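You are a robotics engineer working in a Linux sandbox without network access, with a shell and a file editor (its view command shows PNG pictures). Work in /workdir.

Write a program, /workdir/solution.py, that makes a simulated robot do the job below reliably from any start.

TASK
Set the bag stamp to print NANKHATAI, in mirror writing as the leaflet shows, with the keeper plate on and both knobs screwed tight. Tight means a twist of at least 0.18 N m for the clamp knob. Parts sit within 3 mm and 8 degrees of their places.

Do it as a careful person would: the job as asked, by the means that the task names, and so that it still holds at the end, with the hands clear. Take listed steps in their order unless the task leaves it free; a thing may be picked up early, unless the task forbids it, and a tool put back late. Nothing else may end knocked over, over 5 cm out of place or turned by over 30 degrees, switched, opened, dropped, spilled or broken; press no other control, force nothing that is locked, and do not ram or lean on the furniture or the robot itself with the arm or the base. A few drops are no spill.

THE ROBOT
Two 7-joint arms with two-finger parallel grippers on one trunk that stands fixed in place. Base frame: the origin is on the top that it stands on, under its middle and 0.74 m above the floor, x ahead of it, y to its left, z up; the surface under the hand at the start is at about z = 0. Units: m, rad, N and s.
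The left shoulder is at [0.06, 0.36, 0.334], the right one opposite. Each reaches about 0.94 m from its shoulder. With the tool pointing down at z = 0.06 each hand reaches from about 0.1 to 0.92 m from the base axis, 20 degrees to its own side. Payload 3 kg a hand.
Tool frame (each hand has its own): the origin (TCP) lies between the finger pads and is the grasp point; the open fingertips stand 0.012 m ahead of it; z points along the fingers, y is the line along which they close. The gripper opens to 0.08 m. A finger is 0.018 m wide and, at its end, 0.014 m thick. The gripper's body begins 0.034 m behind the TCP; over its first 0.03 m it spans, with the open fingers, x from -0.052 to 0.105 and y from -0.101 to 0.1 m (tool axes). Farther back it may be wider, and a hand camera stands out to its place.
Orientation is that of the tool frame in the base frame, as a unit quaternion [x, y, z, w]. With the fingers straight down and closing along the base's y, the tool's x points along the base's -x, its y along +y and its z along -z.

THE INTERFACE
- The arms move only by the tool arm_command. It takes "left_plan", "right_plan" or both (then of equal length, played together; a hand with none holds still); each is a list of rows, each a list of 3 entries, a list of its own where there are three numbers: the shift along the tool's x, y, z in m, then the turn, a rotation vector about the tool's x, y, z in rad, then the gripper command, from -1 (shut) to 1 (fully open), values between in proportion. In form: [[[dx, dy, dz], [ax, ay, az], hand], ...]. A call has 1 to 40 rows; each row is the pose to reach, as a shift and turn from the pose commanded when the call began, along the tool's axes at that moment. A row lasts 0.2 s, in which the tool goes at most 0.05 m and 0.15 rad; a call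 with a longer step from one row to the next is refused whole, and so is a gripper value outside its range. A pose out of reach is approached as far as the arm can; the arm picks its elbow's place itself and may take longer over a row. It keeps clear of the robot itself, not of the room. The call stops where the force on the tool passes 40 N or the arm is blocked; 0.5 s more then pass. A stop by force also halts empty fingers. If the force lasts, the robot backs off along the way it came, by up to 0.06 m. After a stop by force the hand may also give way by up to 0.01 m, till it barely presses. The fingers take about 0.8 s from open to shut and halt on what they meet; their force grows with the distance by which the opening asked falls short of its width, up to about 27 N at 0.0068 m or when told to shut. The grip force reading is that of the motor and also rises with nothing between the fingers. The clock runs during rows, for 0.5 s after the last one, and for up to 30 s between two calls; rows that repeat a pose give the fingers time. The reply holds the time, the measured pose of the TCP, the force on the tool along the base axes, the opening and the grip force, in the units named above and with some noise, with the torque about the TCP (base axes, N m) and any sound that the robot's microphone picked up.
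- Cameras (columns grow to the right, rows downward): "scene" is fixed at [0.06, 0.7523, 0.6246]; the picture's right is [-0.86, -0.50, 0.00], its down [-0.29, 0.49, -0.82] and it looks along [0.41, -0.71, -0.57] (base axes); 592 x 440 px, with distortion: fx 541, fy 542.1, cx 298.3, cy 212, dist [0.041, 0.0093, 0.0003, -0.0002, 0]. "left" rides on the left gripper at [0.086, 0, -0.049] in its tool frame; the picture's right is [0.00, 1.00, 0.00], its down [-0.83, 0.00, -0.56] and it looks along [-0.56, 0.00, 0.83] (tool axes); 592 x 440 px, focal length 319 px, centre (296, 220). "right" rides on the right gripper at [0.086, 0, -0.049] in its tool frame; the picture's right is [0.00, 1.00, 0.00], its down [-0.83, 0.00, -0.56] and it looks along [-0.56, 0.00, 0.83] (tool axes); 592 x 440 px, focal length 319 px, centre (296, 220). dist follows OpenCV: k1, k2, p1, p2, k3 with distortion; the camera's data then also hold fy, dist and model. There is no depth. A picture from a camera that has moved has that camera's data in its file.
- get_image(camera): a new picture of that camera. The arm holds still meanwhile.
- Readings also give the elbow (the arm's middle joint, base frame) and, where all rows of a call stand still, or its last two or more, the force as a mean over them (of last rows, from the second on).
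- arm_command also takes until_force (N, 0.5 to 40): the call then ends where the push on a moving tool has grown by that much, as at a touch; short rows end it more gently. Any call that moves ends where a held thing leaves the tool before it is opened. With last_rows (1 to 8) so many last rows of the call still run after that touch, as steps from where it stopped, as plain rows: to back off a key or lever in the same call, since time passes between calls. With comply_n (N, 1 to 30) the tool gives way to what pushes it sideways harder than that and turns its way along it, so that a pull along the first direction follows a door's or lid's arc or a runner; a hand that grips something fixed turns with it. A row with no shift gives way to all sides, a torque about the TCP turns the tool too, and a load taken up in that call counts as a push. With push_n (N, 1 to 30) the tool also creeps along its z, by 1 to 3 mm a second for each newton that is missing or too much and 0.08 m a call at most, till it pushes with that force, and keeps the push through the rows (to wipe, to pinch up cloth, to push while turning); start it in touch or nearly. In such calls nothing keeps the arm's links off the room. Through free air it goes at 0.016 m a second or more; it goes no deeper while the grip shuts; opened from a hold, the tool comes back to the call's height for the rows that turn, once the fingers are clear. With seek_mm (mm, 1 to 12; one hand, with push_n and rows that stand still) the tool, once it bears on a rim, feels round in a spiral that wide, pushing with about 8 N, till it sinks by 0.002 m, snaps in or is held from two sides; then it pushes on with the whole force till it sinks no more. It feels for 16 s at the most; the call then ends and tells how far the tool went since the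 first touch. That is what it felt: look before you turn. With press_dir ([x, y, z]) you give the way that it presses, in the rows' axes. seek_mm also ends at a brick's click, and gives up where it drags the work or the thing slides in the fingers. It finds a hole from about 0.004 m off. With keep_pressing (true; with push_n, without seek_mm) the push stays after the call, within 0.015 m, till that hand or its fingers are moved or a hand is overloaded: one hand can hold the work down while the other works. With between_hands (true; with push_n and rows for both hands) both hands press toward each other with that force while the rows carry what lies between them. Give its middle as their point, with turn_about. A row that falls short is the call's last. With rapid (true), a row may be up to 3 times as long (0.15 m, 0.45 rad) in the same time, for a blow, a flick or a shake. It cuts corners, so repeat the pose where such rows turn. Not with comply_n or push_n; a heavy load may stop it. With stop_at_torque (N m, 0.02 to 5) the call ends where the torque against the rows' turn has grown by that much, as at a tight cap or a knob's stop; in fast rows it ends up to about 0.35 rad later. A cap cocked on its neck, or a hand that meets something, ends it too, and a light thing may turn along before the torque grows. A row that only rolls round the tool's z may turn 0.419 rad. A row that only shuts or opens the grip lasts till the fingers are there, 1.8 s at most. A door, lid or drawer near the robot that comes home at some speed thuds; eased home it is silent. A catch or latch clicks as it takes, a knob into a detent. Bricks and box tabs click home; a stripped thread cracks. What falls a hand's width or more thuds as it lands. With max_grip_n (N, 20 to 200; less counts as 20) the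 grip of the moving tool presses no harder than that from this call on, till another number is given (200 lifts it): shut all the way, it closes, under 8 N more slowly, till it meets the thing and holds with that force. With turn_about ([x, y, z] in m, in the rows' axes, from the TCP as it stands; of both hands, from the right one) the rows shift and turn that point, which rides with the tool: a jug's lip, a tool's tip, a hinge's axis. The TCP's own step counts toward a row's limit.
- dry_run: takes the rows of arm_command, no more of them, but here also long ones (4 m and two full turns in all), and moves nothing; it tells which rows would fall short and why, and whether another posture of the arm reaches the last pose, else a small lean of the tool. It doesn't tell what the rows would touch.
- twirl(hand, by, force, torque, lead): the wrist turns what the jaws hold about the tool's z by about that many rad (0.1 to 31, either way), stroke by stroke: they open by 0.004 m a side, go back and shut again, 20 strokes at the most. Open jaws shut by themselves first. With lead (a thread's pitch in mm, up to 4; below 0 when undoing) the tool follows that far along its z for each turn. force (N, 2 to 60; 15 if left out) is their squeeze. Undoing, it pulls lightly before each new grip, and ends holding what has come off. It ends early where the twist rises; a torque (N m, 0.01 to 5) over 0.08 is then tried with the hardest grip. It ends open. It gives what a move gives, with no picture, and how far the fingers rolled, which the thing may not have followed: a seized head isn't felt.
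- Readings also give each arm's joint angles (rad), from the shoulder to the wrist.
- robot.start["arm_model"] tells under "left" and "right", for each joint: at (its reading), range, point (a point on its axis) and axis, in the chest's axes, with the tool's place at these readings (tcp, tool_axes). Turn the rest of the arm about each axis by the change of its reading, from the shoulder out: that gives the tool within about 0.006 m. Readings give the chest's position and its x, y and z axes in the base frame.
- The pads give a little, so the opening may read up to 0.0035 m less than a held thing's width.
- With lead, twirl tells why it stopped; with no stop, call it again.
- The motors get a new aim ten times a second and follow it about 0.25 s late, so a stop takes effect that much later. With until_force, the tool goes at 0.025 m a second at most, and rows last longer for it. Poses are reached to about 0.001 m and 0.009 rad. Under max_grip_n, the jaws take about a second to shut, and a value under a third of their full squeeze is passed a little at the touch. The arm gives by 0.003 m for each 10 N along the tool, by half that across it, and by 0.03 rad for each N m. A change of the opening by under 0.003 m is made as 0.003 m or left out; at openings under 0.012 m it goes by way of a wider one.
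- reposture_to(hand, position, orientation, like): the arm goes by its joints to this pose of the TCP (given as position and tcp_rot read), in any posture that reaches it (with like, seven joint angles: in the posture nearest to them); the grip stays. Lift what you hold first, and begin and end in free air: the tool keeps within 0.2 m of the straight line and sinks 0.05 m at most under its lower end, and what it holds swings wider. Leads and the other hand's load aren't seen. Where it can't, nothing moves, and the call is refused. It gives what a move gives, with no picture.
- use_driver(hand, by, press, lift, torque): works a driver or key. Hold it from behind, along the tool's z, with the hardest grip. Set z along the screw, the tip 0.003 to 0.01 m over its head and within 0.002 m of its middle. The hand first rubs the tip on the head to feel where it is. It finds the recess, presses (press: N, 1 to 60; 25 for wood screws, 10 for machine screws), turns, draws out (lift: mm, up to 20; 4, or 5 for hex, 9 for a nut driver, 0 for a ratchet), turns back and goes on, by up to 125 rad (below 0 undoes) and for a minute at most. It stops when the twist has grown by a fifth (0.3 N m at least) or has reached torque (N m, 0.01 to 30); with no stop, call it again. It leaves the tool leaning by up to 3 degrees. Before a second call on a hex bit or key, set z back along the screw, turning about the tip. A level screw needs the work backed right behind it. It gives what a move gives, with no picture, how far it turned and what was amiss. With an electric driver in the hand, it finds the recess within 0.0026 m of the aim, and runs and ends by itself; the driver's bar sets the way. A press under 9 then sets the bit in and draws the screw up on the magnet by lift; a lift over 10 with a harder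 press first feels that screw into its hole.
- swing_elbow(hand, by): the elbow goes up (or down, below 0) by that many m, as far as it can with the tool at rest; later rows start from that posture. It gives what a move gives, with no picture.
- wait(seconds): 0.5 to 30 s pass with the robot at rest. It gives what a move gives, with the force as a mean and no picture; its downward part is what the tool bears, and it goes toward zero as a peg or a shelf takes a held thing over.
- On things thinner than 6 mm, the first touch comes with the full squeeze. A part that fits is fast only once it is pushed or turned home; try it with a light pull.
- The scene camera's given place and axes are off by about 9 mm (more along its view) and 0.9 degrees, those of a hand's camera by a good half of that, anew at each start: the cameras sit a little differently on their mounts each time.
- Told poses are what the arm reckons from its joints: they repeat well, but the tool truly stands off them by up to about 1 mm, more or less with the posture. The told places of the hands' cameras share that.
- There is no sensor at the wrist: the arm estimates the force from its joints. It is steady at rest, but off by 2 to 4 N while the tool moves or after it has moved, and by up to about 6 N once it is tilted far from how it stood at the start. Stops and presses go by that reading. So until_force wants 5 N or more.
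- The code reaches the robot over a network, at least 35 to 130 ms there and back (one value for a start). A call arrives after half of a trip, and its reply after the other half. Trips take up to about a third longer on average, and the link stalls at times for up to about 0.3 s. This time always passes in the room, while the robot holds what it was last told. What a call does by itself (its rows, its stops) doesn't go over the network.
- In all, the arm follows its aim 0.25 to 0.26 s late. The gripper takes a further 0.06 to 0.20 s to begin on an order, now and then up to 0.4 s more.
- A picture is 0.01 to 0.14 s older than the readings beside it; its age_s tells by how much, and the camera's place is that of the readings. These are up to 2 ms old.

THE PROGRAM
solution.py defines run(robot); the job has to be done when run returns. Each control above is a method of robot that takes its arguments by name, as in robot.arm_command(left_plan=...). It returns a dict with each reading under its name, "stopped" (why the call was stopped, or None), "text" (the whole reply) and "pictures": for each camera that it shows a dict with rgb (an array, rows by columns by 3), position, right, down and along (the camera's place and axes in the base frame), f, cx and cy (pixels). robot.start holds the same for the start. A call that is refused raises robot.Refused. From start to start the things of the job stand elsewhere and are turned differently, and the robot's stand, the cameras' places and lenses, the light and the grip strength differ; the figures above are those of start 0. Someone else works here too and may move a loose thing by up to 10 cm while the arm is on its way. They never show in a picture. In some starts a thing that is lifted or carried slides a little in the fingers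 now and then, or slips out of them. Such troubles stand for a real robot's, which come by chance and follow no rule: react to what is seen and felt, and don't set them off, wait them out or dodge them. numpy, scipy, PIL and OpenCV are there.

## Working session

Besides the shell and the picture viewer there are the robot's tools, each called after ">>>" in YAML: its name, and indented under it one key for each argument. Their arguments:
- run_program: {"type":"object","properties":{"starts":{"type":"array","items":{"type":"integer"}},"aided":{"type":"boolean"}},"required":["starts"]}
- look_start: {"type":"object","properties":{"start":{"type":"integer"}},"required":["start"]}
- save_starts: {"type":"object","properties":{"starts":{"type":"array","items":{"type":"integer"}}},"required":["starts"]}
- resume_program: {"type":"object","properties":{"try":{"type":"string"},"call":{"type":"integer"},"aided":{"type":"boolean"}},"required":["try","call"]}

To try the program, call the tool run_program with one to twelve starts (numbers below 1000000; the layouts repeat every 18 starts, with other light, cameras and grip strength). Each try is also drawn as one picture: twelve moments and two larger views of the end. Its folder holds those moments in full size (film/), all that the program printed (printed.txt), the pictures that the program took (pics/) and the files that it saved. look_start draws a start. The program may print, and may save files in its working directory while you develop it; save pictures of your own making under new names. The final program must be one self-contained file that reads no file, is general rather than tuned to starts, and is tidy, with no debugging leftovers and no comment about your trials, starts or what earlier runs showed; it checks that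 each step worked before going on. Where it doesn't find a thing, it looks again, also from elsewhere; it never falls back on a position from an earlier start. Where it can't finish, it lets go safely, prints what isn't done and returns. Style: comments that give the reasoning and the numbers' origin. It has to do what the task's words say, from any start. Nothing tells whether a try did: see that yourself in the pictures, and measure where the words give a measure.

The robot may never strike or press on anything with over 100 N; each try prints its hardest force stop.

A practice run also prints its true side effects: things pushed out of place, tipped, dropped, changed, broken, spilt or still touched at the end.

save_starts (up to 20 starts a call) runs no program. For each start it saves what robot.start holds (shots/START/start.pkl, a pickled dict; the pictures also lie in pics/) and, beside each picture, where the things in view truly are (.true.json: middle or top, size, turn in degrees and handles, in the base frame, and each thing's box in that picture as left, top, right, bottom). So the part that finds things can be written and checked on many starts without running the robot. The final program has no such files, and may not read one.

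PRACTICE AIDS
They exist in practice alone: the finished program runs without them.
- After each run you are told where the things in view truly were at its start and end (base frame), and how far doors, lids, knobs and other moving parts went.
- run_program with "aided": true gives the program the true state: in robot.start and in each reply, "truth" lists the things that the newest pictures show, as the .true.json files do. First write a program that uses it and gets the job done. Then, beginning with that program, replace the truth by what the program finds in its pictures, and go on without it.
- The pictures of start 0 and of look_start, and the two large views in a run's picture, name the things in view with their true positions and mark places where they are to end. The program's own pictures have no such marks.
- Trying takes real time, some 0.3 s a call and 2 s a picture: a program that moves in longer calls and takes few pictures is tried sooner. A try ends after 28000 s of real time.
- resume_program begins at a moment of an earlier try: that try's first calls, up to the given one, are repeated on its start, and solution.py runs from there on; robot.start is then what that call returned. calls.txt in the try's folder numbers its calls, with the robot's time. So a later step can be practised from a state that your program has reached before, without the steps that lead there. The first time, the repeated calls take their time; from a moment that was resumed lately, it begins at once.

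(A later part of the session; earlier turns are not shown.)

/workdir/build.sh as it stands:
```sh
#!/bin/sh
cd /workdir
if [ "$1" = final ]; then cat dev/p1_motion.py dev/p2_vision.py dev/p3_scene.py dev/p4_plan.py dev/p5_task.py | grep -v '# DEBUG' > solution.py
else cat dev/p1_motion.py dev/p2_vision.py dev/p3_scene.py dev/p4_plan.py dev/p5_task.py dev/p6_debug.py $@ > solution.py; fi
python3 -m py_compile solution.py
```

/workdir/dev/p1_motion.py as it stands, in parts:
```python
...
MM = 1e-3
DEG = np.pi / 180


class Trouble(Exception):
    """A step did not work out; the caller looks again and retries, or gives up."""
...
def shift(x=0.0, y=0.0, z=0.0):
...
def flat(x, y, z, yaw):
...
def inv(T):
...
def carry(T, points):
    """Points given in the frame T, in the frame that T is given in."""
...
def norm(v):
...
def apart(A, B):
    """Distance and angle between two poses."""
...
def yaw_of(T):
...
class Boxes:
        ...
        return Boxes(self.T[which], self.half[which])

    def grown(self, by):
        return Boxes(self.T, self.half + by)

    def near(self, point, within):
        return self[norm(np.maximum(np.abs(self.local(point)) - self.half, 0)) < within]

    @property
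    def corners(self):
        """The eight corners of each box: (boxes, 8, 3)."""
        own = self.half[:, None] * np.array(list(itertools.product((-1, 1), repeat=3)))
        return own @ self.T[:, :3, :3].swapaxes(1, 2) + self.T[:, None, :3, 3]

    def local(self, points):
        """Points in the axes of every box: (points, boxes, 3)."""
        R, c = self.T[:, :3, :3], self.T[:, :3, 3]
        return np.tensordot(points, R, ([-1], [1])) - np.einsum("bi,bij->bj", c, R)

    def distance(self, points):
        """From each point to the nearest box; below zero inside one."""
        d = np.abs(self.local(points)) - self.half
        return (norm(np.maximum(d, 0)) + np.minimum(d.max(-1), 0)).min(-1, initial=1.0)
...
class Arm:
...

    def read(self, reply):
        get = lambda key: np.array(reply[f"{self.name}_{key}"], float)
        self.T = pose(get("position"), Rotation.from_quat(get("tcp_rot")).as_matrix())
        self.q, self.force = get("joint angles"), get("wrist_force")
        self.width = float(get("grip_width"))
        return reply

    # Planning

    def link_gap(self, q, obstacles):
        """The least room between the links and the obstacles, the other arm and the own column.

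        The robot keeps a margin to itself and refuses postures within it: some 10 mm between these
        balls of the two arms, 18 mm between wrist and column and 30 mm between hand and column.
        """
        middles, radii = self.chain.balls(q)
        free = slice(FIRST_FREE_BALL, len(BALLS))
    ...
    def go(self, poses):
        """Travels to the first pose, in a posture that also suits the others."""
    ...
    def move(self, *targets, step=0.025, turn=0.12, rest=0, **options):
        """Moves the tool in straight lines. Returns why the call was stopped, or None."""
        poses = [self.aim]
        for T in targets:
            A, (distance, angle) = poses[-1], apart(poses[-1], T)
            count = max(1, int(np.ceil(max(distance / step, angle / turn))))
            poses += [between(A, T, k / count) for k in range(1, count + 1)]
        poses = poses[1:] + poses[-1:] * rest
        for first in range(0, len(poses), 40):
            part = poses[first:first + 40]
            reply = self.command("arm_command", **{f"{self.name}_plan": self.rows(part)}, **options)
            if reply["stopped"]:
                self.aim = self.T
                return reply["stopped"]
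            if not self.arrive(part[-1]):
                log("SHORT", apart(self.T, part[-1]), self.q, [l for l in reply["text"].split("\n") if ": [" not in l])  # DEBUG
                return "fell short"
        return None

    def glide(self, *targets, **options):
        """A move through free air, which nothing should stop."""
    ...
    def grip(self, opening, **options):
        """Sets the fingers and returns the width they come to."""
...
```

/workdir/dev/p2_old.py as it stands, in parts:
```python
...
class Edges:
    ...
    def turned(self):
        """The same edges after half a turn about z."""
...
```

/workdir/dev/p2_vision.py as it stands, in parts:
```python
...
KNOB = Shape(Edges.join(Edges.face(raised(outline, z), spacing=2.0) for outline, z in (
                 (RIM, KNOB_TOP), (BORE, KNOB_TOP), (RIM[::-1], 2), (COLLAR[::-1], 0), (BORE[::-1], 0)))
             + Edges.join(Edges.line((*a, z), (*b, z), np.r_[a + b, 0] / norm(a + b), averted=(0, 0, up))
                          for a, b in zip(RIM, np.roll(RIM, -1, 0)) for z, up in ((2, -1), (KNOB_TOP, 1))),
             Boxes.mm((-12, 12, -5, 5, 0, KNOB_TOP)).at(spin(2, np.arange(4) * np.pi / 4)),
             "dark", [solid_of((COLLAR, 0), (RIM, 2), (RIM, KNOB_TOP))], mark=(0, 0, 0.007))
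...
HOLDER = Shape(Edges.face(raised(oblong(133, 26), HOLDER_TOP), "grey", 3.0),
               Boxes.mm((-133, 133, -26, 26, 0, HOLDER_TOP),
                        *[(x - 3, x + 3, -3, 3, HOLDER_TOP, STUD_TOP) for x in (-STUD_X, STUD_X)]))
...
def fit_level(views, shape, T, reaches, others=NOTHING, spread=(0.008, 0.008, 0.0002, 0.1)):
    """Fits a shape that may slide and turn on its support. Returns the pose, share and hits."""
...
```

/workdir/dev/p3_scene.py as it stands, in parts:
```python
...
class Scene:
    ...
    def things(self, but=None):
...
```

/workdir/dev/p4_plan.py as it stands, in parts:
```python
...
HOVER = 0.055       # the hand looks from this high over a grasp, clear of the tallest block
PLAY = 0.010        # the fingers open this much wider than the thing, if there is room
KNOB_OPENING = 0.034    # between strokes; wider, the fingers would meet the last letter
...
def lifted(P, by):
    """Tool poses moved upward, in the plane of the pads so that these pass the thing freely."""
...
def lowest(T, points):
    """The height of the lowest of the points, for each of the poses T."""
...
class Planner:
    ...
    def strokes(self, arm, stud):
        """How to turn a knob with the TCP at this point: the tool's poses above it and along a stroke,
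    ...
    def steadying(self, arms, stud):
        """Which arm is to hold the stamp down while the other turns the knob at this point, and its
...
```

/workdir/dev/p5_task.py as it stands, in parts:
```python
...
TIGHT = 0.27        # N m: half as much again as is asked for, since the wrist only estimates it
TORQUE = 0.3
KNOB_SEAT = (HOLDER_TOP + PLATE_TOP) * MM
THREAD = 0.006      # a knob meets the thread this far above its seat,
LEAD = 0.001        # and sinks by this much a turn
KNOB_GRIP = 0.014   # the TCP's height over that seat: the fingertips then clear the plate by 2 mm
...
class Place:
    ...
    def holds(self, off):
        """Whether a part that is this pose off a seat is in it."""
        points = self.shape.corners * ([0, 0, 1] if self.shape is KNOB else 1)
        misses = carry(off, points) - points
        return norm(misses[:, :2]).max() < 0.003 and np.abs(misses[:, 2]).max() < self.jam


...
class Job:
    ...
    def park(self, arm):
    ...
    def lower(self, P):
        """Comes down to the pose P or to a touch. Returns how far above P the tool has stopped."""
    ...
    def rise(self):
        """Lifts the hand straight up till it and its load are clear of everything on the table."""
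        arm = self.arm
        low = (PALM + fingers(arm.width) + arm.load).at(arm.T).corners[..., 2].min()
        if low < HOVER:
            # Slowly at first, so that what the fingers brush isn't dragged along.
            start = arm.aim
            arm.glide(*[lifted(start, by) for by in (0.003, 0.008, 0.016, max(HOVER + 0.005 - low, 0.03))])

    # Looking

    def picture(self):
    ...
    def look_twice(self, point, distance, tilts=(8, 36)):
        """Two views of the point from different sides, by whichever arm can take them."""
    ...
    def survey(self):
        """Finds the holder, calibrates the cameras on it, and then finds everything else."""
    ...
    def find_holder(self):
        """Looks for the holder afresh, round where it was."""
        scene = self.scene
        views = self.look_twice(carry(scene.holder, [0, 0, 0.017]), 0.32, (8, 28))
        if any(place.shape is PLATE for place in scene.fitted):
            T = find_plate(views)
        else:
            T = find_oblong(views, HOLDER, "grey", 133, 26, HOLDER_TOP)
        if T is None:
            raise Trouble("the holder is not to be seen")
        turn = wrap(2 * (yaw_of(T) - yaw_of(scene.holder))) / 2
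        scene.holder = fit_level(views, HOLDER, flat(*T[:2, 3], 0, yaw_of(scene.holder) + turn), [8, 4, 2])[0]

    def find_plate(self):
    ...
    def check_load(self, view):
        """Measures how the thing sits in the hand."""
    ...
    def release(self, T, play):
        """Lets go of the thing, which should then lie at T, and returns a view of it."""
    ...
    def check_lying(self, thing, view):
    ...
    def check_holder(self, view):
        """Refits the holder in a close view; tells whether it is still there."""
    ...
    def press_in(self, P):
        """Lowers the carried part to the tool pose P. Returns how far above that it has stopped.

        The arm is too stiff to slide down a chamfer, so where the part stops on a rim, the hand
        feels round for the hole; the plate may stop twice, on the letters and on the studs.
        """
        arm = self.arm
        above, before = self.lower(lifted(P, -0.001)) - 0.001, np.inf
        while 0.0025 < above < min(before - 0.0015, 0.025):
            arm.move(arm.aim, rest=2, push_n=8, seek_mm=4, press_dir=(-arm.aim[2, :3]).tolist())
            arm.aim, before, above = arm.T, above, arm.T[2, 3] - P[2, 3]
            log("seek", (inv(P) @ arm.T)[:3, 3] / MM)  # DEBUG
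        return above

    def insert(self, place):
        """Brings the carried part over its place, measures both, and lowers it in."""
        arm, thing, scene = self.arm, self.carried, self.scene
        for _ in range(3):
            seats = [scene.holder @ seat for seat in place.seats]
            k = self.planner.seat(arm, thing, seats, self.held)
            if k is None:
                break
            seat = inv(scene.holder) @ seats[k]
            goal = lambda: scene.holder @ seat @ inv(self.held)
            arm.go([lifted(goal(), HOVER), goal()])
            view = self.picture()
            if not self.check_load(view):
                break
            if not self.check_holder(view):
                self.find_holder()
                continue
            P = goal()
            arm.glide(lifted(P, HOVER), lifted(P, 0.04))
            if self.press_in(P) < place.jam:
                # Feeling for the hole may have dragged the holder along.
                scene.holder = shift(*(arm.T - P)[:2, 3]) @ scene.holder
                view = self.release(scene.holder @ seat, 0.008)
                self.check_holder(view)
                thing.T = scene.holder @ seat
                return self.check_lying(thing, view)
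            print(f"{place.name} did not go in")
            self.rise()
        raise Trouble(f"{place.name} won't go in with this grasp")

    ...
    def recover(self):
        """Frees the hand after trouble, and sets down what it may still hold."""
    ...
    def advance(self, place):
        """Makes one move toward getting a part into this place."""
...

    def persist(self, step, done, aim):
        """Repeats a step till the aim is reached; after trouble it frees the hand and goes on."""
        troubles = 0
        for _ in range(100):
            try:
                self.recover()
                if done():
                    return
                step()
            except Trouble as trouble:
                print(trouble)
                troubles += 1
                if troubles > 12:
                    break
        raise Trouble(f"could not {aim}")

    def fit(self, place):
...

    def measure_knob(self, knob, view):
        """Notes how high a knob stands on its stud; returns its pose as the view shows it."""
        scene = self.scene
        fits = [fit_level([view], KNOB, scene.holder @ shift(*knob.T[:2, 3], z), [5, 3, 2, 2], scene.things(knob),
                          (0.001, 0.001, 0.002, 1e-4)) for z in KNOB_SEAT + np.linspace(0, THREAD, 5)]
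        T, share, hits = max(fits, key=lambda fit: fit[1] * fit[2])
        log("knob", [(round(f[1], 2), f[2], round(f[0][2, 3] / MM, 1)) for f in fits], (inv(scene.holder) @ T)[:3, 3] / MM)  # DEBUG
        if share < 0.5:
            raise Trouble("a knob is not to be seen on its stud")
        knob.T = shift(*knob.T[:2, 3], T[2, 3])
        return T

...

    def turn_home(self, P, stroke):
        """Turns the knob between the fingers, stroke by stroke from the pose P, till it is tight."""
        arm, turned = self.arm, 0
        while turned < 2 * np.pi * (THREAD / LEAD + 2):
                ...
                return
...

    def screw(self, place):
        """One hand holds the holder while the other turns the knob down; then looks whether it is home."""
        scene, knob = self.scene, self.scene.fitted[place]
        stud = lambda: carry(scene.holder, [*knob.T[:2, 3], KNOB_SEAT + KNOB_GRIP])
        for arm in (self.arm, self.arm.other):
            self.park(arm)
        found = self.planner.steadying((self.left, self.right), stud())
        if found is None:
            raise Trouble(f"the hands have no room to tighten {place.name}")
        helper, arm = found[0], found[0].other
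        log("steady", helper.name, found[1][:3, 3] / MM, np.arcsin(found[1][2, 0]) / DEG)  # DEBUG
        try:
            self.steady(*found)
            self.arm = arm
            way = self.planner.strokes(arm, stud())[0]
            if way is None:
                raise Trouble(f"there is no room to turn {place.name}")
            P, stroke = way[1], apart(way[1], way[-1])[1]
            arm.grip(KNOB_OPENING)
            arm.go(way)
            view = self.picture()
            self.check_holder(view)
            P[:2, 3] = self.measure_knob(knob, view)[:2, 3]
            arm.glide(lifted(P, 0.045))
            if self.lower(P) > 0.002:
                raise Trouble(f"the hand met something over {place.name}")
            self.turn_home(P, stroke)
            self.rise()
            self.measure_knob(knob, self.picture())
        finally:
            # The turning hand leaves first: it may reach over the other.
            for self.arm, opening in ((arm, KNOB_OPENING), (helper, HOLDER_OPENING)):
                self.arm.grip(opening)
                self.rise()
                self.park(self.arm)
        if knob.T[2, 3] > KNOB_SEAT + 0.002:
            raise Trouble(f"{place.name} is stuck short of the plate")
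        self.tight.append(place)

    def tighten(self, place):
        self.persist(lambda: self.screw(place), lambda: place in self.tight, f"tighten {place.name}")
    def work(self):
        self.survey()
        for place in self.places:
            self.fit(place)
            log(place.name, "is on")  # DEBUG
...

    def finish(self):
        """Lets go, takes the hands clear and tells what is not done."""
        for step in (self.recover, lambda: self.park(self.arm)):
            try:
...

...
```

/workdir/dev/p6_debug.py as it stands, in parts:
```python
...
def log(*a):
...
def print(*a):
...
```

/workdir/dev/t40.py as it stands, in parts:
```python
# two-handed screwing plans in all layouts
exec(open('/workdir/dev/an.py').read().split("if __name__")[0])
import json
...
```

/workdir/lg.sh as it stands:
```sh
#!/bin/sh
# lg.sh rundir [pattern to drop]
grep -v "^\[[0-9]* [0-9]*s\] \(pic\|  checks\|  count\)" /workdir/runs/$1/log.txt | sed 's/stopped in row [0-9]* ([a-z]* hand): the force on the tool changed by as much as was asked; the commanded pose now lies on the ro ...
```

```bash
cd /workdir
cat > /tmp/ed.py <<'EOF'
import sys; sys.path.insert(0,'/workdir/dev'); from sub import *
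cut(5,'    def measure_knob(self, knob, view):','    def turn_home(self, P, stroke):','''    def measure_knob(self, knob, views):
        """Notes how high a knob stands on its stud. Returns its pose as the views show it, or None."""
        scene = self.scene
        fits = [fit_level(views, KNOB, scene.holder @ shift(*knob.T[:2, 3], z), [5, 3, 2, 2], scene.things(knob),
                          (0.001, 0.001, 0.002, 1e-4)) for z in KNOB_SEAT + np.linspace(0, THREAD, 5)]
        T, share, hits = max(fits, key=lambda fit: fit[1] * fit[2])
        log("knob", [(round(f[1], 2), f[2], round(f[0][2, 3] / MM, 1)) for f in fits], (inv(scene.holder) @ T)[:3, 3] / MM)  # DEBUG
        if share < 0.5:
            return None
        knob.T = shift(*knob.T[:2, 3], T[2, 3])
        return T

    def steady(self, arm, grasp):
        """Holds the stamp down. Left to itself it would turn along at about 0.2 N m."""
        scene, self.arm = self.scene, arm
        arm.grip(0)
        arm.go([lifted(scene.holder @ grasp, HOVER), scene.holder @ grasp])
        if not self.check_holder(self.picture()):
            raise Trouble("the holder isn't where it was")
        P = scene.holder @ grasp
        arm.glide(lifted(P, 0.03))
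        if not 0.001 < self.lower(lifted(P, -0.007)) < 0.01:
            raise Trouble("the hand didn't come down on the letters")
        arm.move(arm.aim, rest=5, push_n=HOLD_DOWN, keep_pressing=True, press_dir=arm.downward)
        log("pressing", arm.force, (inv(P) @ arm.T)[:3, 3] / MM)  # DEBUG
        arm.aim = arm.T

''')
cut(5,'    def screw(self, place):','    def finish(self):','''    def screw(self, place):
        """One hand holds the stamp while the other turns the knob down; then looks whether it is home."""
        scene, knob = self.scene, self.scene.fitted[place]
        stud = lambda: carry(scene.holder, [*knob.T[:2, 3], KNOB_SEAT + KNOB_GRIP])
        for arm in (self.arm, self.arm.other):
            self.park(arm)
        found = self.planner.steadying((self.left, self.right), stud())
        if found is None:
            raise Trouble(f"the hands have no room to tighten {place.name}")
        helper, arm = found[0], found[0].other
        log("steady", helper.name, found[1][:3, 3] / MM, np.arcsin(found[1][2, 0]) / DEG)  # DEBUG
        self.planner.failed.append((helper, scene.holder @ found[1]))
        try:
            self.steady(*found)
            self.arm = arm
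            way = self.planner.strokes(arm, stud())[0]
            if way is None:
                raise Trouble(f"there is no room to turn {place.name}")
            P, stroke = way[1], apart(way[1], way[-1])[1]
            arm.grip(KNOB_OPENING)
            arm.go(way)
            view = self.picture()
            self.check_holder(view)
            T = self.measure_knob(knob, [view])
            if T is None:
                raise Trouble(f"{place.name} is not to be seen on its stud")
            P[:2, 3] = T[:2, 3]
            arm.glide(lifted(P, 0.045))
            if self.lower(P) > 0.002:
                raise Trouble(f"the hand met something over {place.name}")
            self.turn_home(P, stroke)
            self.rise()
            self.measure_knob(knob, [self.picture()])
        finally:
            # The turning hand leaves first: it may reach over the other.
            arm.grip(KNOB_OPENING)
            for self.arm in (arm, helper):
                self.rise()
                self.park(self.arm)
        if knob.T[2, 3] > KNOB_SEAT + 0.002:
            raise Trouble(f"{place.name} is stuck short of the plate")
        self.planner.failed.pop()
        self.tight.append(place)

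    def review(self):
        """After trouble: finds the holder again, and checks that the knobs on it are still there."""
        scene = self.scene
        self.find_holder()
        for place, knob in list(scene.fitted.items()):
            if place.shape is KNOB and place not in self.tight:
                point = carry(scene.holder, knob.middle)
                views = self.look_twice(point, 0.17)
                if views and not any(self.measure_knob(knob, [view]) is not None for view in views):
                    del scene.fitted[place]
                    self.missed.append(point)

    def is_done(self, place):
        return place in (self.tight if place.shape is KNOB else self.scene.fitted)

    def complete(self, place):
        """Goes on till this place's part is on and tight; after trouble it frees the hand and looks again."""
        troubles, shaken = 0, False
        for _ in range(100):
            try:
                self.recover()
                if shaken:
                    shaken = False
                    self.review()
                if self.is_done(place):
                    return
                if place in self.scene.fitted:
                    self.screw(place)
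                else:
                    self.advance(place)
            except Trouble as trouble:
                print(trouble)
                troubles, shaken = troubles + 1, True
                if troubles > 12:
                    break
        raise Trouble(f"giving up on {place.name}")

    def work(self):
        self.survey()
        for place in self.places:
            self.complete(place)
            log(place.name, "is on")  # DEBUG

    def let_go(self):
        """Sets down what the hand still holds: on a free place, or else gently where it is."""
        try:
            self.recover()
        except Trouble:
            if self.carried:
                arm = self.arm
                self.lower(shift(z=-lowest(arm.T @ self.held, self.carried.shape.corners)) @ arm.aim)
                self.release(arm.T @ self.held, PLAY)

''')
sub(5,'''        for step in (self.recover, lambda: self.park(self.arm)):''','''        for step in (self.let_go, lambda: self.park(self.arm), lambda: self.park(self.arm.other)):''')
sub(5,'''                   for place in self.places
                   if place not in (self.tight if place.shape is KNOB else self.scene.fitted)]''','''                   for place in self.places if not self.is_done(place)]''')
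cut(5,'    def persist(self, step, done, aim):','    def measure_knob(','')
sub(5,'''TORQUE = 0.3
''','''TORQUE = 0.3
HOLD_DOWN = 12      # N: at least 6 N arrive, and 2 N of friction at the far letters hold 0.3 N m
''')
sub(5,'''            arm.move(arm.aim, rest=2, push_n=8, seek_mm=4, press_dir=(-arm.aim[2, :3]).tolist())''','''            arm.move(arm.aim, rest=2, push_n=8, seek_mm=4, press_dir=arm.downward)''')
sub(1,'''    # Planning
''','''    @property
    def downward(self):
        """Straight down, in the axes that rows are given in."""
        return (-self.aim[2, :3]).tolist()

    # Planning
''')
sub(5,'''            start = arm.aim
            arm.glide(*[lifted(start, by) for by in (0.003, 0.008, 0.016, max(HOVER + 0.005 - low, 0.03))])''','''            start = arm.aim
            stopped = arm.move(*[lifted(start, by) for by in (0.003, 0.008, 0.016, max(HOVER + 0.005 - low, 0.03))])
            if stopped and stopped != FELL_SHORT:
                raise Trouble(f"the {arm.name} hand is stuck: {stopped}")''')
sub(1,'''                return "fell short"''','''                return FELL_SHORT''')
sub(1,'''DEG = np.pi / 180

''','''DEG = np.pi / 180
FELL_SHORT = "it fell short"

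''')
sub(5,'''            if self.press_in(P) < place.jam:
                # Feeling for the hole may have dragged the holder along.
                scene.holder = shift(*(arm.T - P)[:2, 3]) @ scene.holder
                view = self.release(scene.holder @ seat, 0.008)
                self.check_holder(view)
                thing.T = scene.holder @ seat
                return self.check_lying(thing, view)
''','''            if self.press_in(P) > place.jam:
                self.check_load(self.picture())     # it may only have slid down in the fingers
            if (arm.T - goal())[2, 3] < place.jam:
                # Feeling for the hole may have dragged the holder along.
                scene.holder = shift(*(arm.T - goal())[:2, 3]) @ scene.holder
                view = self.release(scene.holder @ seat, 0.008)
                self.check_holder(view)
                thing.T = scene.holder @ seat
                # A knob is caught by the thread at once; it is looked at again before it is turned.
                thing.sure = place.shape is KNOB or self.check_lying(thing, view)
                return
''')
sub(5,'''        points = self.shape.corners * ([0, 0, 1] if self.shape is KNOB else 1)
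        misses = carry(off, points) - points
        return norm(misses[:, :2]).max() < 0.003 and np.abs(misses[:, 2]).max() < self.jam
''','''        if self.shape is KNOB:
            return norm(off[:2, 3]) < 0.005 and off[2, 2] > np.cos(8 * DEG)
        misses = carry(off, self.shape.corners) - self.shape.corners
        return norm(misses[:, :2]).max() < 0.003 and np.abs(misses[:, 2]).max() < self.jam
''')
sub(5,'''        scene.holder = fit_level(views, HOLDER, flat(*T[:2, 3], 0, yaw_of(scene.holder) + turn), [8, 4, 2])[0]
''','''        T, share, _ = fit_level(views, HOLDER, flat(*T[:2, 3], 0, yaw_of(scene.holder) + turn), [8, 4, 2])
        log("find holder", round(share, 2), (inv(scene.holder) @ T)[:3, 3] / MM, (yaw_of(T) - yaw_of(scene.holder)) / DEG)  # DEBUG
        scene.holder = T
''')
EOF
python3 /tmp/ed.py && ./build.sh && grep -n "HOLDER_OPENING\|self.fit(\|persist\|tighten(" dev/p[1-6]_[a-z]*.py | grep -v old
```

```text
(no output)
```

>>> run_program:
  starts: [3,6,8,12,15]
  aided: true

```text
start 3: the program ran to its end; ended at 4868 s after 2700 calls; force stops 0; side effects: none; picture: runs/022_start3/film.png
truly, at the start (base frame, m): stamp holder middle [0.303, -0.138, 0.017], turned 8.0 degrees; letter n block middle [0.285, 0.264, 0.024], turned 13.0 degrees; letter a block middle [0.417, 0.3, 0.024], turned 173.0 degrees; letter n block middle [0.243, 0.269, 0.024], turned 131.0 degrees; letter k block middle [0.483, 0.269, 0.011], turned 79.0 degrees; letter h block middle [0.325, 0.131, 0.024], turned -121.0 degrees; letter a block middle [0.382, 0.159, 0.024], turned -48.0 degrees; letter t block middle [0.279, 0.071, 0.007], turned -141.0 degrees; letter a block middle [0.404, 0.08, 0.007], turned 68.0 degrees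; letter i block middle [0.463, 0.239, 0.007], turned -170.0 degrees; keeper plate middle [0.353, -0.297, 0.022], turned 1.0 degrees; clamp knob middle [0.31, -0.351, 0.014], turned -156.0 degrees; stamp leaflet middle [0.622, -0.03, 0.133], turned -92.0 degrees; letter l block middle [0.405, 0.235, 0.024], turned -90.0 degrees; keeper board middle [0.353, -0.317, 0.01], turned -89.0 degrees; letter board middle [0.335, 0.21, 0.004], turned -90.0 degrees
truly, at the end (base frame, m): stamp holder middle [0.303, -0.133, 0.017], turned 8.0 degrees; letter n block middle [0.231, -0.143, 0.024], turned -172.0 degrees; letter a block middle [0.356, -0.125, 0.024], turned -172.0 degrees; letter n block middle [0.267, -0.138, 0.024], turned -171.0 degrees; letter k block middle [0.285, -0.135, 0.024], turned -171.0 degrees; letter h block middle [0.303, -0.133, 0.024], turned 9.0 degrees; letter a block middle [0.249, -0.141, 0.024], turned -172.0 degrees; letter t block middle [0.338, -0.128, 0.024], turned -172.0 degrees; letter a block middle [0.321, -0.13, 0.024], turned -172.0 degrees; letter i block middle [0.374, -0.123, 0.024], turned -172.0 degrees; keeper plate middle [0.303, -0.134, 0.02], turned 8.0 degrees; clamp knob middle [0.416, -0.116, 0.028], turned 17.0 degrees; clamp knob middle [0.189, -0.15, 0.028], turned -136.0 degrees; red towel middle [0.47, -0.584, 0.021], its own corners [[0.528, -0.678, 0.004], [0.454, -0.61, 0.001], [0.38, -0.579, 0.005], [0.516, -0.52, 0.007]], 20% lying open
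the left arm stopped: it fell short
The stamp is set to print NANKHATAI.

start 6: the program ran to its end; ended at 3268 s after 1737 calls; force stops 0; side effects: none; picture: runs/022_start6/film.png
truly, at the start (base frame, m): stamp holder middle [0.306, 0.034, 0.017], turned -9.0 degrees; letter n block middle [0.232, 0.412, 0.024], turned 160.0 degrees; letter a block middle [0.184, 0.366, 0.007], turned 150.0 degrees; letter n block middle [0.195, 0.315, 0.007], turned -154.0 degrees; letter k block middle [0.271, 0.386, 0.024], turned -48.0 degrees; letter h block middle [0.484, 0.35, 0.007], turned -129.0 degrees; letter a block middle [0.325, 0.214, 0.024], turned 9.0 degrees; letter t block middle [0.188, 0.223, 0.011], turned -90.0 degrees; letter a block middle [0.326, 0.388, 0.024], turned -136.0 degrees; letter i block middle [0.471, 0.246, 0.007], turned -77.0 degrees; keeper plate middle [0.349, -0.244, 0.022], turned 3.0 degrees; clamp knob middle [0.262, -0.19, 0.014], turned -58.0 degrees; clamp knob middle [0.307, -0.312, 0.014], turned -34.0 degrees; stamp leaflet middle [0.622, -0.07, 0.133], turned -92.0 degrees; letter l block middle [0.405, 0.335, 0.024], turned -90.0 degrees; letter board middle [0.335, 0.31, 0.004], turned -90.0 degrees
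truly, at the end (base frame, m): stamp holder middle [0.308, 0.033, 0.017], turned -13.0 degrees; letter n block middle [0.378, 0.016, 0.024], turned -13.0 degrees; letter a block middle [0.255, 0.045, 0.024], turned -13.0 degrees; letter n block middle [0.343, 0.025, 0.024], turned -13.0 degrees; letter k block middle [0.325, 0.029, 0.024], turned -13.0 degrees; letter h block middle [0.308, 0.033, 0.024], turned -13.0 degrees; letter a block middle [0.36, 0.021, 0.024], turned -13.0 degrees; letter t block middle [0.273, 0.042, 0.024], turned -13.0 degrees; letter a block middle [0.29, 0.038, 0.024], turned -13.0 degrees; letter i block middle [0.238, 0.05, 0.024], turned 167.0 degrees; keeper plate middle [0.307, 0.033, 0.02], turned 167.0 degrees; clamp knob middle [0.196, 0.059, 0.028], turned 101.0 degrees; clamp knob middle [0.42, 0.007, 0.028], turned 168.0 degrees; red towel middle [0.47, -0.484, 0.021], its own corners [[0.528, -0.578, 0.004], [0.454, -0.511, 0.001], [0.38, -0.479, 0.005], [0.515, -0.42, 0.007]], 20% lying open; letter l block middle [0.405, 0.335, 0.024], turned -90.0 degrees
the left arm was stopped on its way: stopped (left hand): the held thing left the tool; the commanded pose is now the measured one
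the block was lost on the way
the left arm refuses reposture_to: it found no way there; nothing moved
the left arm refuses reposture_to: it found no way there; nothing moved
the block isn't where it was
the knob turns on and on
the knob turns on and on
the knob turns on and on
The stamp is set to print NANKHATAI.

start 8: the program ran to its end; ended at 12960 s after 6989 calls; force stops 1, the hardest at 40 N; side effects: none; picture: runs/022_start8/film.png
truly, at the start (base frame, m): stamp holder middle [0.357, -0.198, 0.017], turned 165.0 degrees; letter n block middle [0.479, -0.013, 0.016], turned -50.0 degrees; letter a block middle [0.321, 0.07, 0.024], turned 18.0 degrees; letter n block middle [0.323, 0.139, 0.024], turned -131.0 degrees; letter k block middle [0.227, 0.069, 0.024], turned -138.0 degrees; letter h block middle [0.377, 0.044, 0.024], turned -113.0 degrees; letter a block middle [0.248, 0.184, 0.024], turned 179.0 degrees; letter t block middle [0.285, 0.014, 0.024], turned 129.0 degrees; letter a block middle [0.433, 0.243, 0.007], turned -21.0 degrees; letter i block middle [0.311, 0.25, 0.007], turned -54.0 degrees; keeper plate middle [0.355, -0.414, 0.022], turned 0.0 degrees; clamp knob middle [0.237, -0.525, 0.011], turned 34.0 degrees; clamp knob middle [0.335, -0.353, 0.014], turned 18.0 degrees; stamp leaflet middle [0.621, -0.175, 0.133], turned -90.0 degrees; letter l block middle [0.405, 0.135, 0.024], turned -90.0 degrees; keeper board middle [0.355, -0.434, 0.01], turned -90.0 degrees
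truly, at the end (base frame, m): stamp holder middle [0.365, -0.198, 0.017], turned 164.0 degrees; letter n block middle [0.4, -0.209, 0.024], turned -16.0 degrees; letter a block middle [0.417, -0.214, 0.024], turned -17.0 degrees; letter n block middle [0.434, -0.218, 0.024], turned 164.0 degrees; letter k block middle [0.383, -0.204, 0.024], turned -16.0 degrees; letter h block middle [0.365, -0.198, 0.024], turned 164.0 degrees; letter a block middle [0.348, -0.193, 0.024], turned -16.0 degrees; letter t block middle [0.331, -0.188, 0.024], turned -16.0 degrees; letter a block middle [0.313, -0.183, 0.024], turned -16.0 degrees; letter i block middle [0.296, -0.178, 0.024], turned 164.0 degrees; keeper plate middle [0.366, -0.198, 0.02], turned -16.0 degrees; clamp knob middle [0.255, -0.166, 0.028], turned -43.0 degrees; clamp knob middle [0.475, -0.23, 0.028], turned -170.0 degrees; keeper board middle [0.355, -0.434, 0.01], turned -90.0 degrees
there is no room to take the block N that way
the fingers didn't shut on the block as they should
the knob turns on and on
the knob turns on and on
the knob turns on and on
the knob turns on and on
the knob turns on and on
the holder is not to be seen
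the knob turns on and on
the holder is not to be seen
the holder is not to be seen
the holder is not to be seen
the holder is not to be seen
the holder is not to be seen
the holder is not to be seen
the holder is not to be seen
the holder is not to be seen
giving up on knob 2
Not done: knob 2 is not tight

start 12: the program ran to its end; ended at 3602 s after 2006 calls; force stops 1, the hardest at 40 N; side effects: none; picture: runs/022_start12/film.png
truly, at the start (base frame, m): stamp holder middle [0.307, -0.066, 0.017], turned 154.0 degrees; letter n block middle [0.43, 0.326, 0.013], turned -90.0 degrees; letter a block middle [0.309, 0.243, 0.024], turned -18.0 degrees; letter k block middle [0.478, 0.151, 0.007], turned -32.0 degrees; letter h block middle [0.315, 0.354, 0.011], turned 7.0 degrees; letter a block middle [0.412, 0.141, 0.024], turned 171.0 degrees; letter a block middle [0.365, 0.141, 0.024], turned -57.0 degrees; letter i block middle [0.383, 0.101, 0.024], turned -151.0 degrees; keeper plate middle [0.355, -0.315, 0.022], turned 0.0 degrees; clamp knob middle [0.352, -0.257, 0.014], turned -159.0 degrees; clamp knob middle [0.255, -0.44, 0.006], turned -167.0 degrees; stamp leaflet middle [0.62, -0.108, 0.133], turned -93.0 degrees; letter l block middle [0.405, 0.235, 0.024], turned -90.0 degrees; keeper board middle [0.355, -0.335, 0.01], turned -90.0 degrees; letter board middle [0.335, 0.21, 0.004], turned -90.0 degrees; letter e block middle [0.265, 0.185, 0.024], turned -90.0 degrees
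truly, at the end (base frame, m): stamp holder middle [0.301, -0.071, 0.017], turned 148.0 degrees; letter n block middle [0.363, -0.109, 0.024], turned 148.0 degrees; letter a block middle [0.255, -0.043, 0.024], turned -32.0 degrees; letter n block middle [0.332, -0.09, 0.024], turned 148.0 degrees; letter k block middle [0.317, -0.08, 0.024], turned -32.0 degrees; letter h block middle [0.302, -0.071, 0.024], turned 148.0 degrees; letter a block middle [0.347, -0.1, 0.024], turned -32.0 degrees; letter t block middle [0.271, -0.052, 0.024], turned -31.0 degrees; letter a block middle [0.286, -0.062, 0.024], turned -32.0 degrees; letter i block middle [0.24, -0.034, 0.024], turned 149.0 degrees; keeper plate middle [0.302, -0.072, 0.02], turned -32.0 degrees; clamp knob middle [0.399, -0.132, 0.028], turned -176.0 degrees; clamp knob middle [0.204, -0.011, 0.028], turned 150.0 degrees; red towel middle [0.47, -0.584, 0.021], its own corners [[0.528, -0.678, 0.004], [0.454, -0.61, 0.001], [0.38, -0.579, 0.005], [0.516, -0.52, 0.007]], 20% lying open
there is no room to take the block that way
the left arm finds no way to [0.18 0.14 0.07]
the left arm finds no way to [0.18 0.14 0.07]
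the knob turns on and on
the fingers didn't shut on the knob as they should
the knob turns on and on
the holder is not to be seen
the holder is not to be seen
the holder is not to be seen
the holder is not to be seen
the holder is not to be seen
the holder is not to be seen
the holder is not to be seen
the holder is not to be seen
the holder is not to be seen
the holder is not to be seen
the holder is not to be seen
the holder is not to be seen
giving up on knob 2
Not done: knob 2 is not tight

start 15: the program ran to its end; ended at 4411 s after 2409 calls; force stops 0; side effects: none; picture: runs/022_start15/film.png
truly, at the start (base frame, m): stamp holder middle [0.332, 0.047, 0.017], turned 168.0 degrees; letter n block middle [0.308, 0.448, 0.007], turned -100.0 degrees; letter a block middle [0.192, 0.237, 0.007], turned 169.0 degrees; letter n block middle [0.416, 0.283, 0.024], turned -13.0 degrees; letter k block middle [0.402, 0.195, 0.013], turned 90.0 degrees; letter h block middle [0.201, 0.286, 0.007], turned 94.0 degrees; letter a block middle [0.37, 0.285, 0.024], turned -113.0 degrees; letter t block middle [0.2, 0.374, 0.007], turned 101.0 degrees; letter a block middle [0.337, 0.231, 0.024], turned 104.0 degrees; letter i block middle [0.327, 0.268, 0.024], turned -115.0 degrees; keeper plate middle [0.352, -0.176, 0.022], turned 10.0 degrees; clamp knob middle [0.238, -0.252, 0.014], turned -8.0 degrees; clamp knob middle [0.398, -0.342, 0.006], turned -18.0 degrees; stamp leaflet middle [0.623, -0.057, 0.133], turned -90.0 degrees; letter l block middle [0.405, 0.335, 0.024], turned -90.0 degrees; letter board middle [0.335, 0.31, 0.004], turned -90.0 degrees
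truly, at the end (base frame, m): stamp holder middle [0.335, 0.05, 0.017], turned 168.0 degrees; letter n block middle [0.369, 0.043, 0.024], turned -12.0 degrees; letter a block middle [0.317, 0.054, 0.024], turned -12.0 degrees; letter n block middle [0.405, 0.035, 0.024], turned -12.0 degrees; letter k block middle [0.352, 0.046, 0.024], turned -12.0 degrees; letter h block middle [0.334, 0.05, 0.024], turned 168.0 degrees; letter a block middle [0.387, 0.039, 0.024], turned -12.0 degrees; letter t block middle [0.299, 0.057, 0.024], turned -12.0 degrees; letter a block middle [0.281, 0.061, 0.024], turned -12.0 degrees; letter i block middle [0.264, 0.065, 0.024], turned 168.0 degrees; keeper plate middle [0.334, 0.05, 0.02], turned -12.0 degrees; clamp knob middle [0.222, 0.074, 0.028], turned 116.0 degrees; clamp knob middle [0.447, 0.026, 0.028], turned -27.0 degrees; red towel middle [0.47, -0.484, 0.021], its own corners [[0.528, -0.578, 0.004], [0.454, -0.511, 0.001], [0.38, -0.479, 0.005], [0.515, -0.42, 0.007]], 20% lying open; letter l block middle [0.405, 0.335, 0.024], turned -90.0 degrees
nothing can be taken for letter 5 (H)
the knob turns on and on
The stamp is set to print NANKHATAI.
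```

```bash
cd /workdir; ./lg.sh 022_start3 | grep -n "steady\|pressing\|knob\|PRINT\|SHORT" | head -40; ./lg.sh 022_start3 | grep "stroke" | cut -c1-220 | awk 'NR<4 || /stopped/' | head -40
```

```text
14:[58 82s]   new  knob@[ 233. -409.   11.] t41L? <kn t40 e[ 0.1 -0.2  0.2]> 
15:[58 82s]   new  knob@[ 310. -351.   14.] t0? <kn t0 e[-0.2  0.3  0. ]> 
27:[86 143s]   new  knob@[ 310. -350.   14.] t0 <kn t0 e[0.2 0.7 0. ]> 
28:[86 143s]   new  knob@[ 233. -409.   11.] t41L <kn t40 e[ 0.1 -0.3  0.3]> 
146:[478 675s] take knob [ 0.31 -0.35  0.01] right c1.6 w25/35 tilt -0 roll -0 at [ 0.  0. 16.] low 12.0
148:[492 694s] held knob 0.98 56 [-0.06  0.12 -0.22] [-0.09  0.01  0.  ]
152:[502 710s] steady right [-74.12   0.    53.85] 44.999999999999986
155:[511 731s] pressing [-0.7  2.1  8.2] [-2.16 -0.   -0.42]
157:[517 738s] knob [(0.33, 23, np.float64(21.0)), (0.93, 64, np.float64(26.8)), (0.94, 65, np.float64(27.1)), (0.96, 66, np.float64(27.5)), (0.97, 67, np.float64(27.7))] [115.53  -0.02  27.75]
164:[542 789s] SHORT (np.float64(0.00359503863564666), np.float64(0.00974347640376992)) [ 0.4   0.78  0.85  2.19 -1.04  0.66 -0.61] ['time: 788.8', 'left_grip_width: 0.0251', 'left_gripper_force: 37.0', '
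165:[544 793s] SHORT (np.float64(0.0036345563690772403), np.float64(0.012163858078673831)) [ 0.4   0.78  0.85  2.19 -1.04  0.66 -0.6 ] ['time: 793.4', 'left_grip_width: 0.0342', 'left_gripper_force: 0.0',
167:[548 804s] SHORT (np.float64(0.0037391320968396483), np.float64(0.008181615908160593)) [ 0.39  0.79  0.87  2.19 -1.06  0.67 -0.6 ] ['time: 803.8', 'left_grip_width: 0.0251', 'left_gripper_force: 37.5'
168:[550 808s] SHORT (np.float64(0.0037121422386541254), np.float64(0.006621869299258346)) [ 0.38  0.79  0.87  2.19 -1.05  0.67 -0.6 ] ['time: 808.4', 'left_grip_width: 0.0342', 'left_gripper_force: 0.0',
170:[554 818s] SHORT (np.float64(0.0030746179591901266), np.float64(0.0040784349345181214)) [ 0.39  0.8   0.87  2.19 -1.06  0.68 -0.59] ['time: 818.5', 'left_grip_width: 0.0251', 'left_gripper_force: 37.1
171:[556 823s] SHORT (np.float64(0.003069201850644575), np.float64(0.008247994932551884)) [ 0.38  0.79  0.87  2.19 -1.06  0.68 -0.59] ['time: 823.1', 'left_grip_width: 0.0342', 'left_gripper_force: 0.1', 
177:[572 862s] SHORT (np.float64(0.0034024430398424863), np.float64(0.0072105234702665826)) [ 0.39  0.79  0.86  2.19 -1.05  0.66 -0.6 ] ['time: 862.5', 'left_grip_width: 0.0251', 'left_gripper_force: 37.2
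178:[574 868s] SHORT (np.float64(0.003837968212479107), np.float64(0.009376654195823895)) [ 0.39  0.78  0.86  2.19 -1.05  0.66 -0.6 ] ['time: 867.6', 'left_grip_width: 0.0338', 'left_gripper_force: 0.0', 
180:[578 878s] SHORT (np.float64(0.003064265939225081), np.float64(0.008422490958447016)) [ 0.41  0.78  0.85  2.19 -1.04  0.67 -0.6 ] ['time: 877.7', 'left_grip_width: 0.0247', 'left_gripper_force: 36.8',
182:[582 888s] SHORT (np.float64(0.003328013776012373), np.float64(0.012648941989912644)) [ 0.79  0.57  0.47  2.24 -0.59  0.45  1.74] ['time: 888.1', 'left_grip_width: 0.0338', 'left_gripper_force: 0.2', 
183:[587 896s] SHORT (np.float64(0.006095662989386782), np.float64(0.0019945297567607943)) [0.07 0.49 0.45 2.21 0.08 1.22 0.35] ['time: 896.5', 'left_grip_width: 0.0338', 'left_gripper_force: 0.2', 'right
184:[588 899s] PRINT the left arm stopped: it fell short
186:[601 922s] knob [(0.83, 50, np.float64(23.2)), (0.92, 55, np.float64(24.7)), (0.92, 55, np.float64(25.8)), (0.92, 55, np.float64(26.6)), (0.92, 55, np.float64(27.3))] [115.54   0.26  24.71]
188:[603 928s] steady right [-69.33  -1.54  53.68] -25.000000000000007
191:[612 949s] pressing [-3.2  1.  12.6] [ 0.82 -0.63  0.15]
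194:[620 961s] knob [(0.93, 64, np.float64(22.9)), (0.94, 65, np.float64(23.3)), (0.94, 65, np.float64(23.5)), (0.64, 44, np.float64(23.7)), (0.36, 25, np.float64(28.2))] [115.6   -0.26  23.28]
775:[2365 4247s] knob [(0.9, 63, np.float64(22.8)), (0.9, 63, np.float64(23.0)), (0.9, 63, np.float64(23.2)), (0.34, 24, np.float64(26.9)), (0.34, 24, np.float64(28.1))] [114.56  -1.24  22.82]
777:[2370 4259s] SHORT (np.float64(0.004049999684819394), np.float64(0.002827033690555393)) [ 0.4   0.21  0.16  2.56  0.49  0.71 -2.64] ['time: 4259.1', 'left_grip_width: 0.0346', 'left_gripper_force: 0.1
778:[2371 4263s] knob 1 is on
779:[2371 4263s] take knob [ 0.23 -0.41  0.01] right c4.7 w25/35 tilt 53 roll -1 at [-0. -2. 18.] low 4.6
781:[2384 4278s] held knob 0.98 57 [-0.05  0.1  -0.18] [-0.19 -0.02 -0.04]
782:[2384 4278s] put down knob [ 0.38 -0.02  0.02] tilt 12.021343248532565
783:[2390 4286s] held knob 0.97 56 [ 0.03  0.06 -0.03] [-0.12 -0.02 -0.04]
785:[2396 4295s] take knob [ 0.38 -0.02  0.01] right c0.7 w25/35 tilt -0 roll 0 at [ 0.  0. 16.] low 4.0
787:[2410 4312s] held knob 1.0 58 [0.02 0.05 0.17] [ 0.01  0.06 -0.  ]
791:[2418 4325s] steady left [69.33  1.54 53.68] -25.000000000000007
794:[2428 4341s] pressing [ 0.9  0.7 11.3] [ 0.13 -1.12  0.28]
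796:[2434 4350s] knob [(0.41, 28, np.float64(21.5)), (0.45, 31, np.float64(23.8)), (0.86, 59, np.float64(27.5)), (0.9, 62, np.float64(27.8)), (0.94, 65, np.float64(28.2))] [-115.28   -0.39   28.12]
878:[2693 4855s] knob [(0.77, 53, np.float64(20.9)), (0.42, 29, np.float64(23.1)), (0.49, 34, np.float64(24.5)), (0.54, 37, np.float64(26.2)), (0.58, 40, np.float64(28.7))] [-115.28   -0.69   20.9 ]
879:[2697 4863s] SHORT (np.float64(0.0040182556782154), np.float64(0.0034628034288967705)) [ 1.5   0.4  -0.28  2.33 -1.04  0.25  1.87] ['time: 4862.6', 'left_grip_width: 0.0', 'left_gripper_force: 28.5', 
880:[2699 4868s] knob 2 is on
[523 750s] stroke 2.6 None None [-0.6 -1.1  2.3]
[527 758s] stroke 5.2 None None [-0.8  0.1  0.6]
[531 766s] stroke 7.9 None None [-1.7 -1.   0.7]
[563 840s] stroke 21.6 stopped in row 4 (left hand): the torque grew by the amount asked; the commanded pose is now the measured one -0.010000000000000009 [-1.2 -1.   0.6]
[569 856s] stroke 24.0 stopped in row 14 (left hand): the torque grew by the amount asked; the commanded pose is now the measured one -0.030000000000000002 [-0.3 -1.1  1.9]
[640 1003s] stroke 9.8 stopped in row 12 (left hand): the torque grew by the amount asked; the commanded pose is now the measured one -0.09000000000000001 [-1.6 -1.5  2.5]
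[646 1015s] stroke 9.9 stopped in row 2 (left hand): the torque grew by the amount asked; the commanded pose is now the measured one 0.0 [-0.7 -0.6  2.5]
[652 1026s] stroke 10.0 stopped in row 2 (left hand): the torque grew by the amount asked; the commanded pose is now the measured one -0.060000000000000005 [-0.3 -0.3  1.7]
[658 1037s] stroke 10.1 stopped in row 2 (left hand): the torque grew by the amount asked; the commanded pose is now the measured one -0.019999999999999997 [-1.2 -0.1  1.1]
[664 1049s] stroke 10.2 stopped in row 3 (left hand): the torque grew by the amount asked; the commanded pose is now the measured one 0.0 [-0.6 -0.3  1.4]
[670 1060s] stroke 10.5 stopped in row 3 (left hand): the torque grew by the amount asked; the commanded pose is now the measured one 0.03 [-0.1 -0.1  0.6]
[676 1072s] stroke 10.7 stopped in row 2 (left hand): the torque grew by the amount asked; the commanded pose is now the measured one -0.049999999999999996 [-0.8  0.   0.7]
[682 1083s] stroke 10.8 stopped in row 2 (left hand): the torque grew by the amount asked; the commanded pose is now the measured one -0.06999999999999999 [-0.5 -0.3  0.1]
[688 1094s] stroke 11.0 stopped in row 3 (left hand): the torque grew by the amount asked; the commanded pose is now the measured one 0.03 [-0.7 -0.3  2.1]
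[694 1106s] stroke 11.3 stopped in row 3 (left hand): the torque grew by the amount asked; the commanded pose is now the measured one 0.009999999999999981 [-1.2 -0.5  1. ]
[700 1117s] stroke 11.6 stopped in row 3 (left hand): the torque grew by the amount asked; the commanded pose is now the measured one -0.17 [-0.2 -2.   1.9]
[706 1129s] stroke 11.7 stopped in row 2 (left hand): the torque grew by the amount asked; the commanded pose is now the measured one 0.0 [-1.6 -1.6  0.7]
[712 1141s] stroke 12.2 stopped in row 3 (left hand): the torque grew by the amount asked; the commanded pose is now the measured one -0.09 [-2.3 -1.9  0.9]
[718 1152s] stroke 12.3 stopped in row 2 (left hand): the torque grew by the amount asked; the commanded pose is now the measured one 0.009999999999999995 [-1.4 -0.9  1.6]
[724 1164s] stroke 12.4 stopped in row 2 (left hand): the torque grew by the amount asked; the commanded pose is now the measured one 0.039999999999999994 [-0.1 -2.4  1.2]
[730 1175s] stroke 12.5 stopped in row 2 (left hand): the torque grew by the amount asked; the commanded pose is now the measured one -0.03 [-1.2 -1.1  0.8]
[736 1187s] stroke 12.6 stopped in row 2 (left hand): the torque grew by the amount asked; the commanded pose is now the measured one -0.09 [-0.3  0.1  1. ]
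[742 1198s] stroke 12.7 stopped in row 2 (left hand): the torque grew by the amount asked; the commanded pose is now the measured one -0.05000000000000002 [ 0.1 -1.2  1. ]
[748 1209s] stroke 12.8 stopped in row 2 (left hand): the torque grew by the amount asked; the commanded pose is now the measured one -0.05 [ 0.5 -2.6  1. ]
[754 1223s] stroke 14.3 stopped in row 9 (left hand): the torque grew by the amount asked; the commanded pose is now the measured one 0.06 [-0.3 -1.4  1. ]
[760 1235s] stroke 14.4 stopped in row 2 (left hand): the torque grew by the amount asked; the commanded pose is now the measured one 0.16999999999999998 [ 0.1 -1.5  1.1]
[766 1246s] stroke 14.5 stopped in row 2 (left hand): the torque grew by the amount asked; the commanded pose is now the measured one 0.15 [ 0.6 -1.8  1.4]
[772 1257s] stroke 14.6 stopped in row 2 (left hand): the torque grew by the amount asked; the commanded pose is now the measured one 0.16999999999999998 [ 0.3 -0.8  1.7]
[778 1268s] stroke 14.7 stopped in row 2 (left hand): the torque grew by the amount asked; the commanded pose is now the measured one 0.060000000000000005 [-0.3 -0.4  2.1]
[784 1280s] stroke 14.8 stopped in row 2 (left hand): the torque grew by the amount asked; the commanded pose is now the measured one 0.05 [-0.1 -0.8  1. ]
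[790 1290s] stroke 14.9 stopped in row 2 (left hand): the torque grew by the amount asked; the commanded pose is now the measured one 0.21 [-0.5 -1.   1.7]
[796 1302s] stroke 15.0 stopped in row 2 (left hand): the torque grew by the amount asked; the commanded pose is now the measured one 0.030000000000000006 [-0.7 -1.8  2.1]
[802 1313s] stroke 15.1 stopped in row 2 (left hand): the torque grew by the amount asked; the commanded pose is now the measured one 0.04999999999999999 [-0.2 -1.3  1. ]
[808 1324s] stroke 15.2 stopped in row 2 (left hand): the torque grew by the amount asked; the commanded pose is now the measured one 0.0 [ 0.2 -1.3  0.7]
[814 1336s] stroke 15.3 stopped in row 2 (left hand): the torque grew by the amount asked; the commanded pose is now the measured one 0.12 [-0.9 -1.1  1.7]
[820 1347s] stroke 15.4 stopped in row 2 (left hand): the torque grew by the amount asked; the commanded pose is now the measured one -0.019999999999999997 [-1.2 -1.4  1.5]
[826 1358s] stroke 15.5 stopped in row 2 (left hand): the torque grew by the amount asked; the commanded pose is now the measured one 0.04000000000000001 [-0.7 -1.2  0.1]
[832 1369s] stroke 15.6 stopped in row 2 (left hand): the torque grew by the amount asked; the commanded pose is now the measured one -0.04 [-0.5 -1.8  1. ]
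[838 1380s] stroke 15.7 stopped in row 2 (left hand): the torque grew by the amount asked; the commanded pose is now the measured one 0.16999999999999998 [-0.7 -1.1  1.8]
[844 1391s] stroke 15.8 stopped in row 2 (left hand): the torque grew by the amount asked; the commanded pose is now the measured one 0.13 [-1.3 -0.5  1.1]
```

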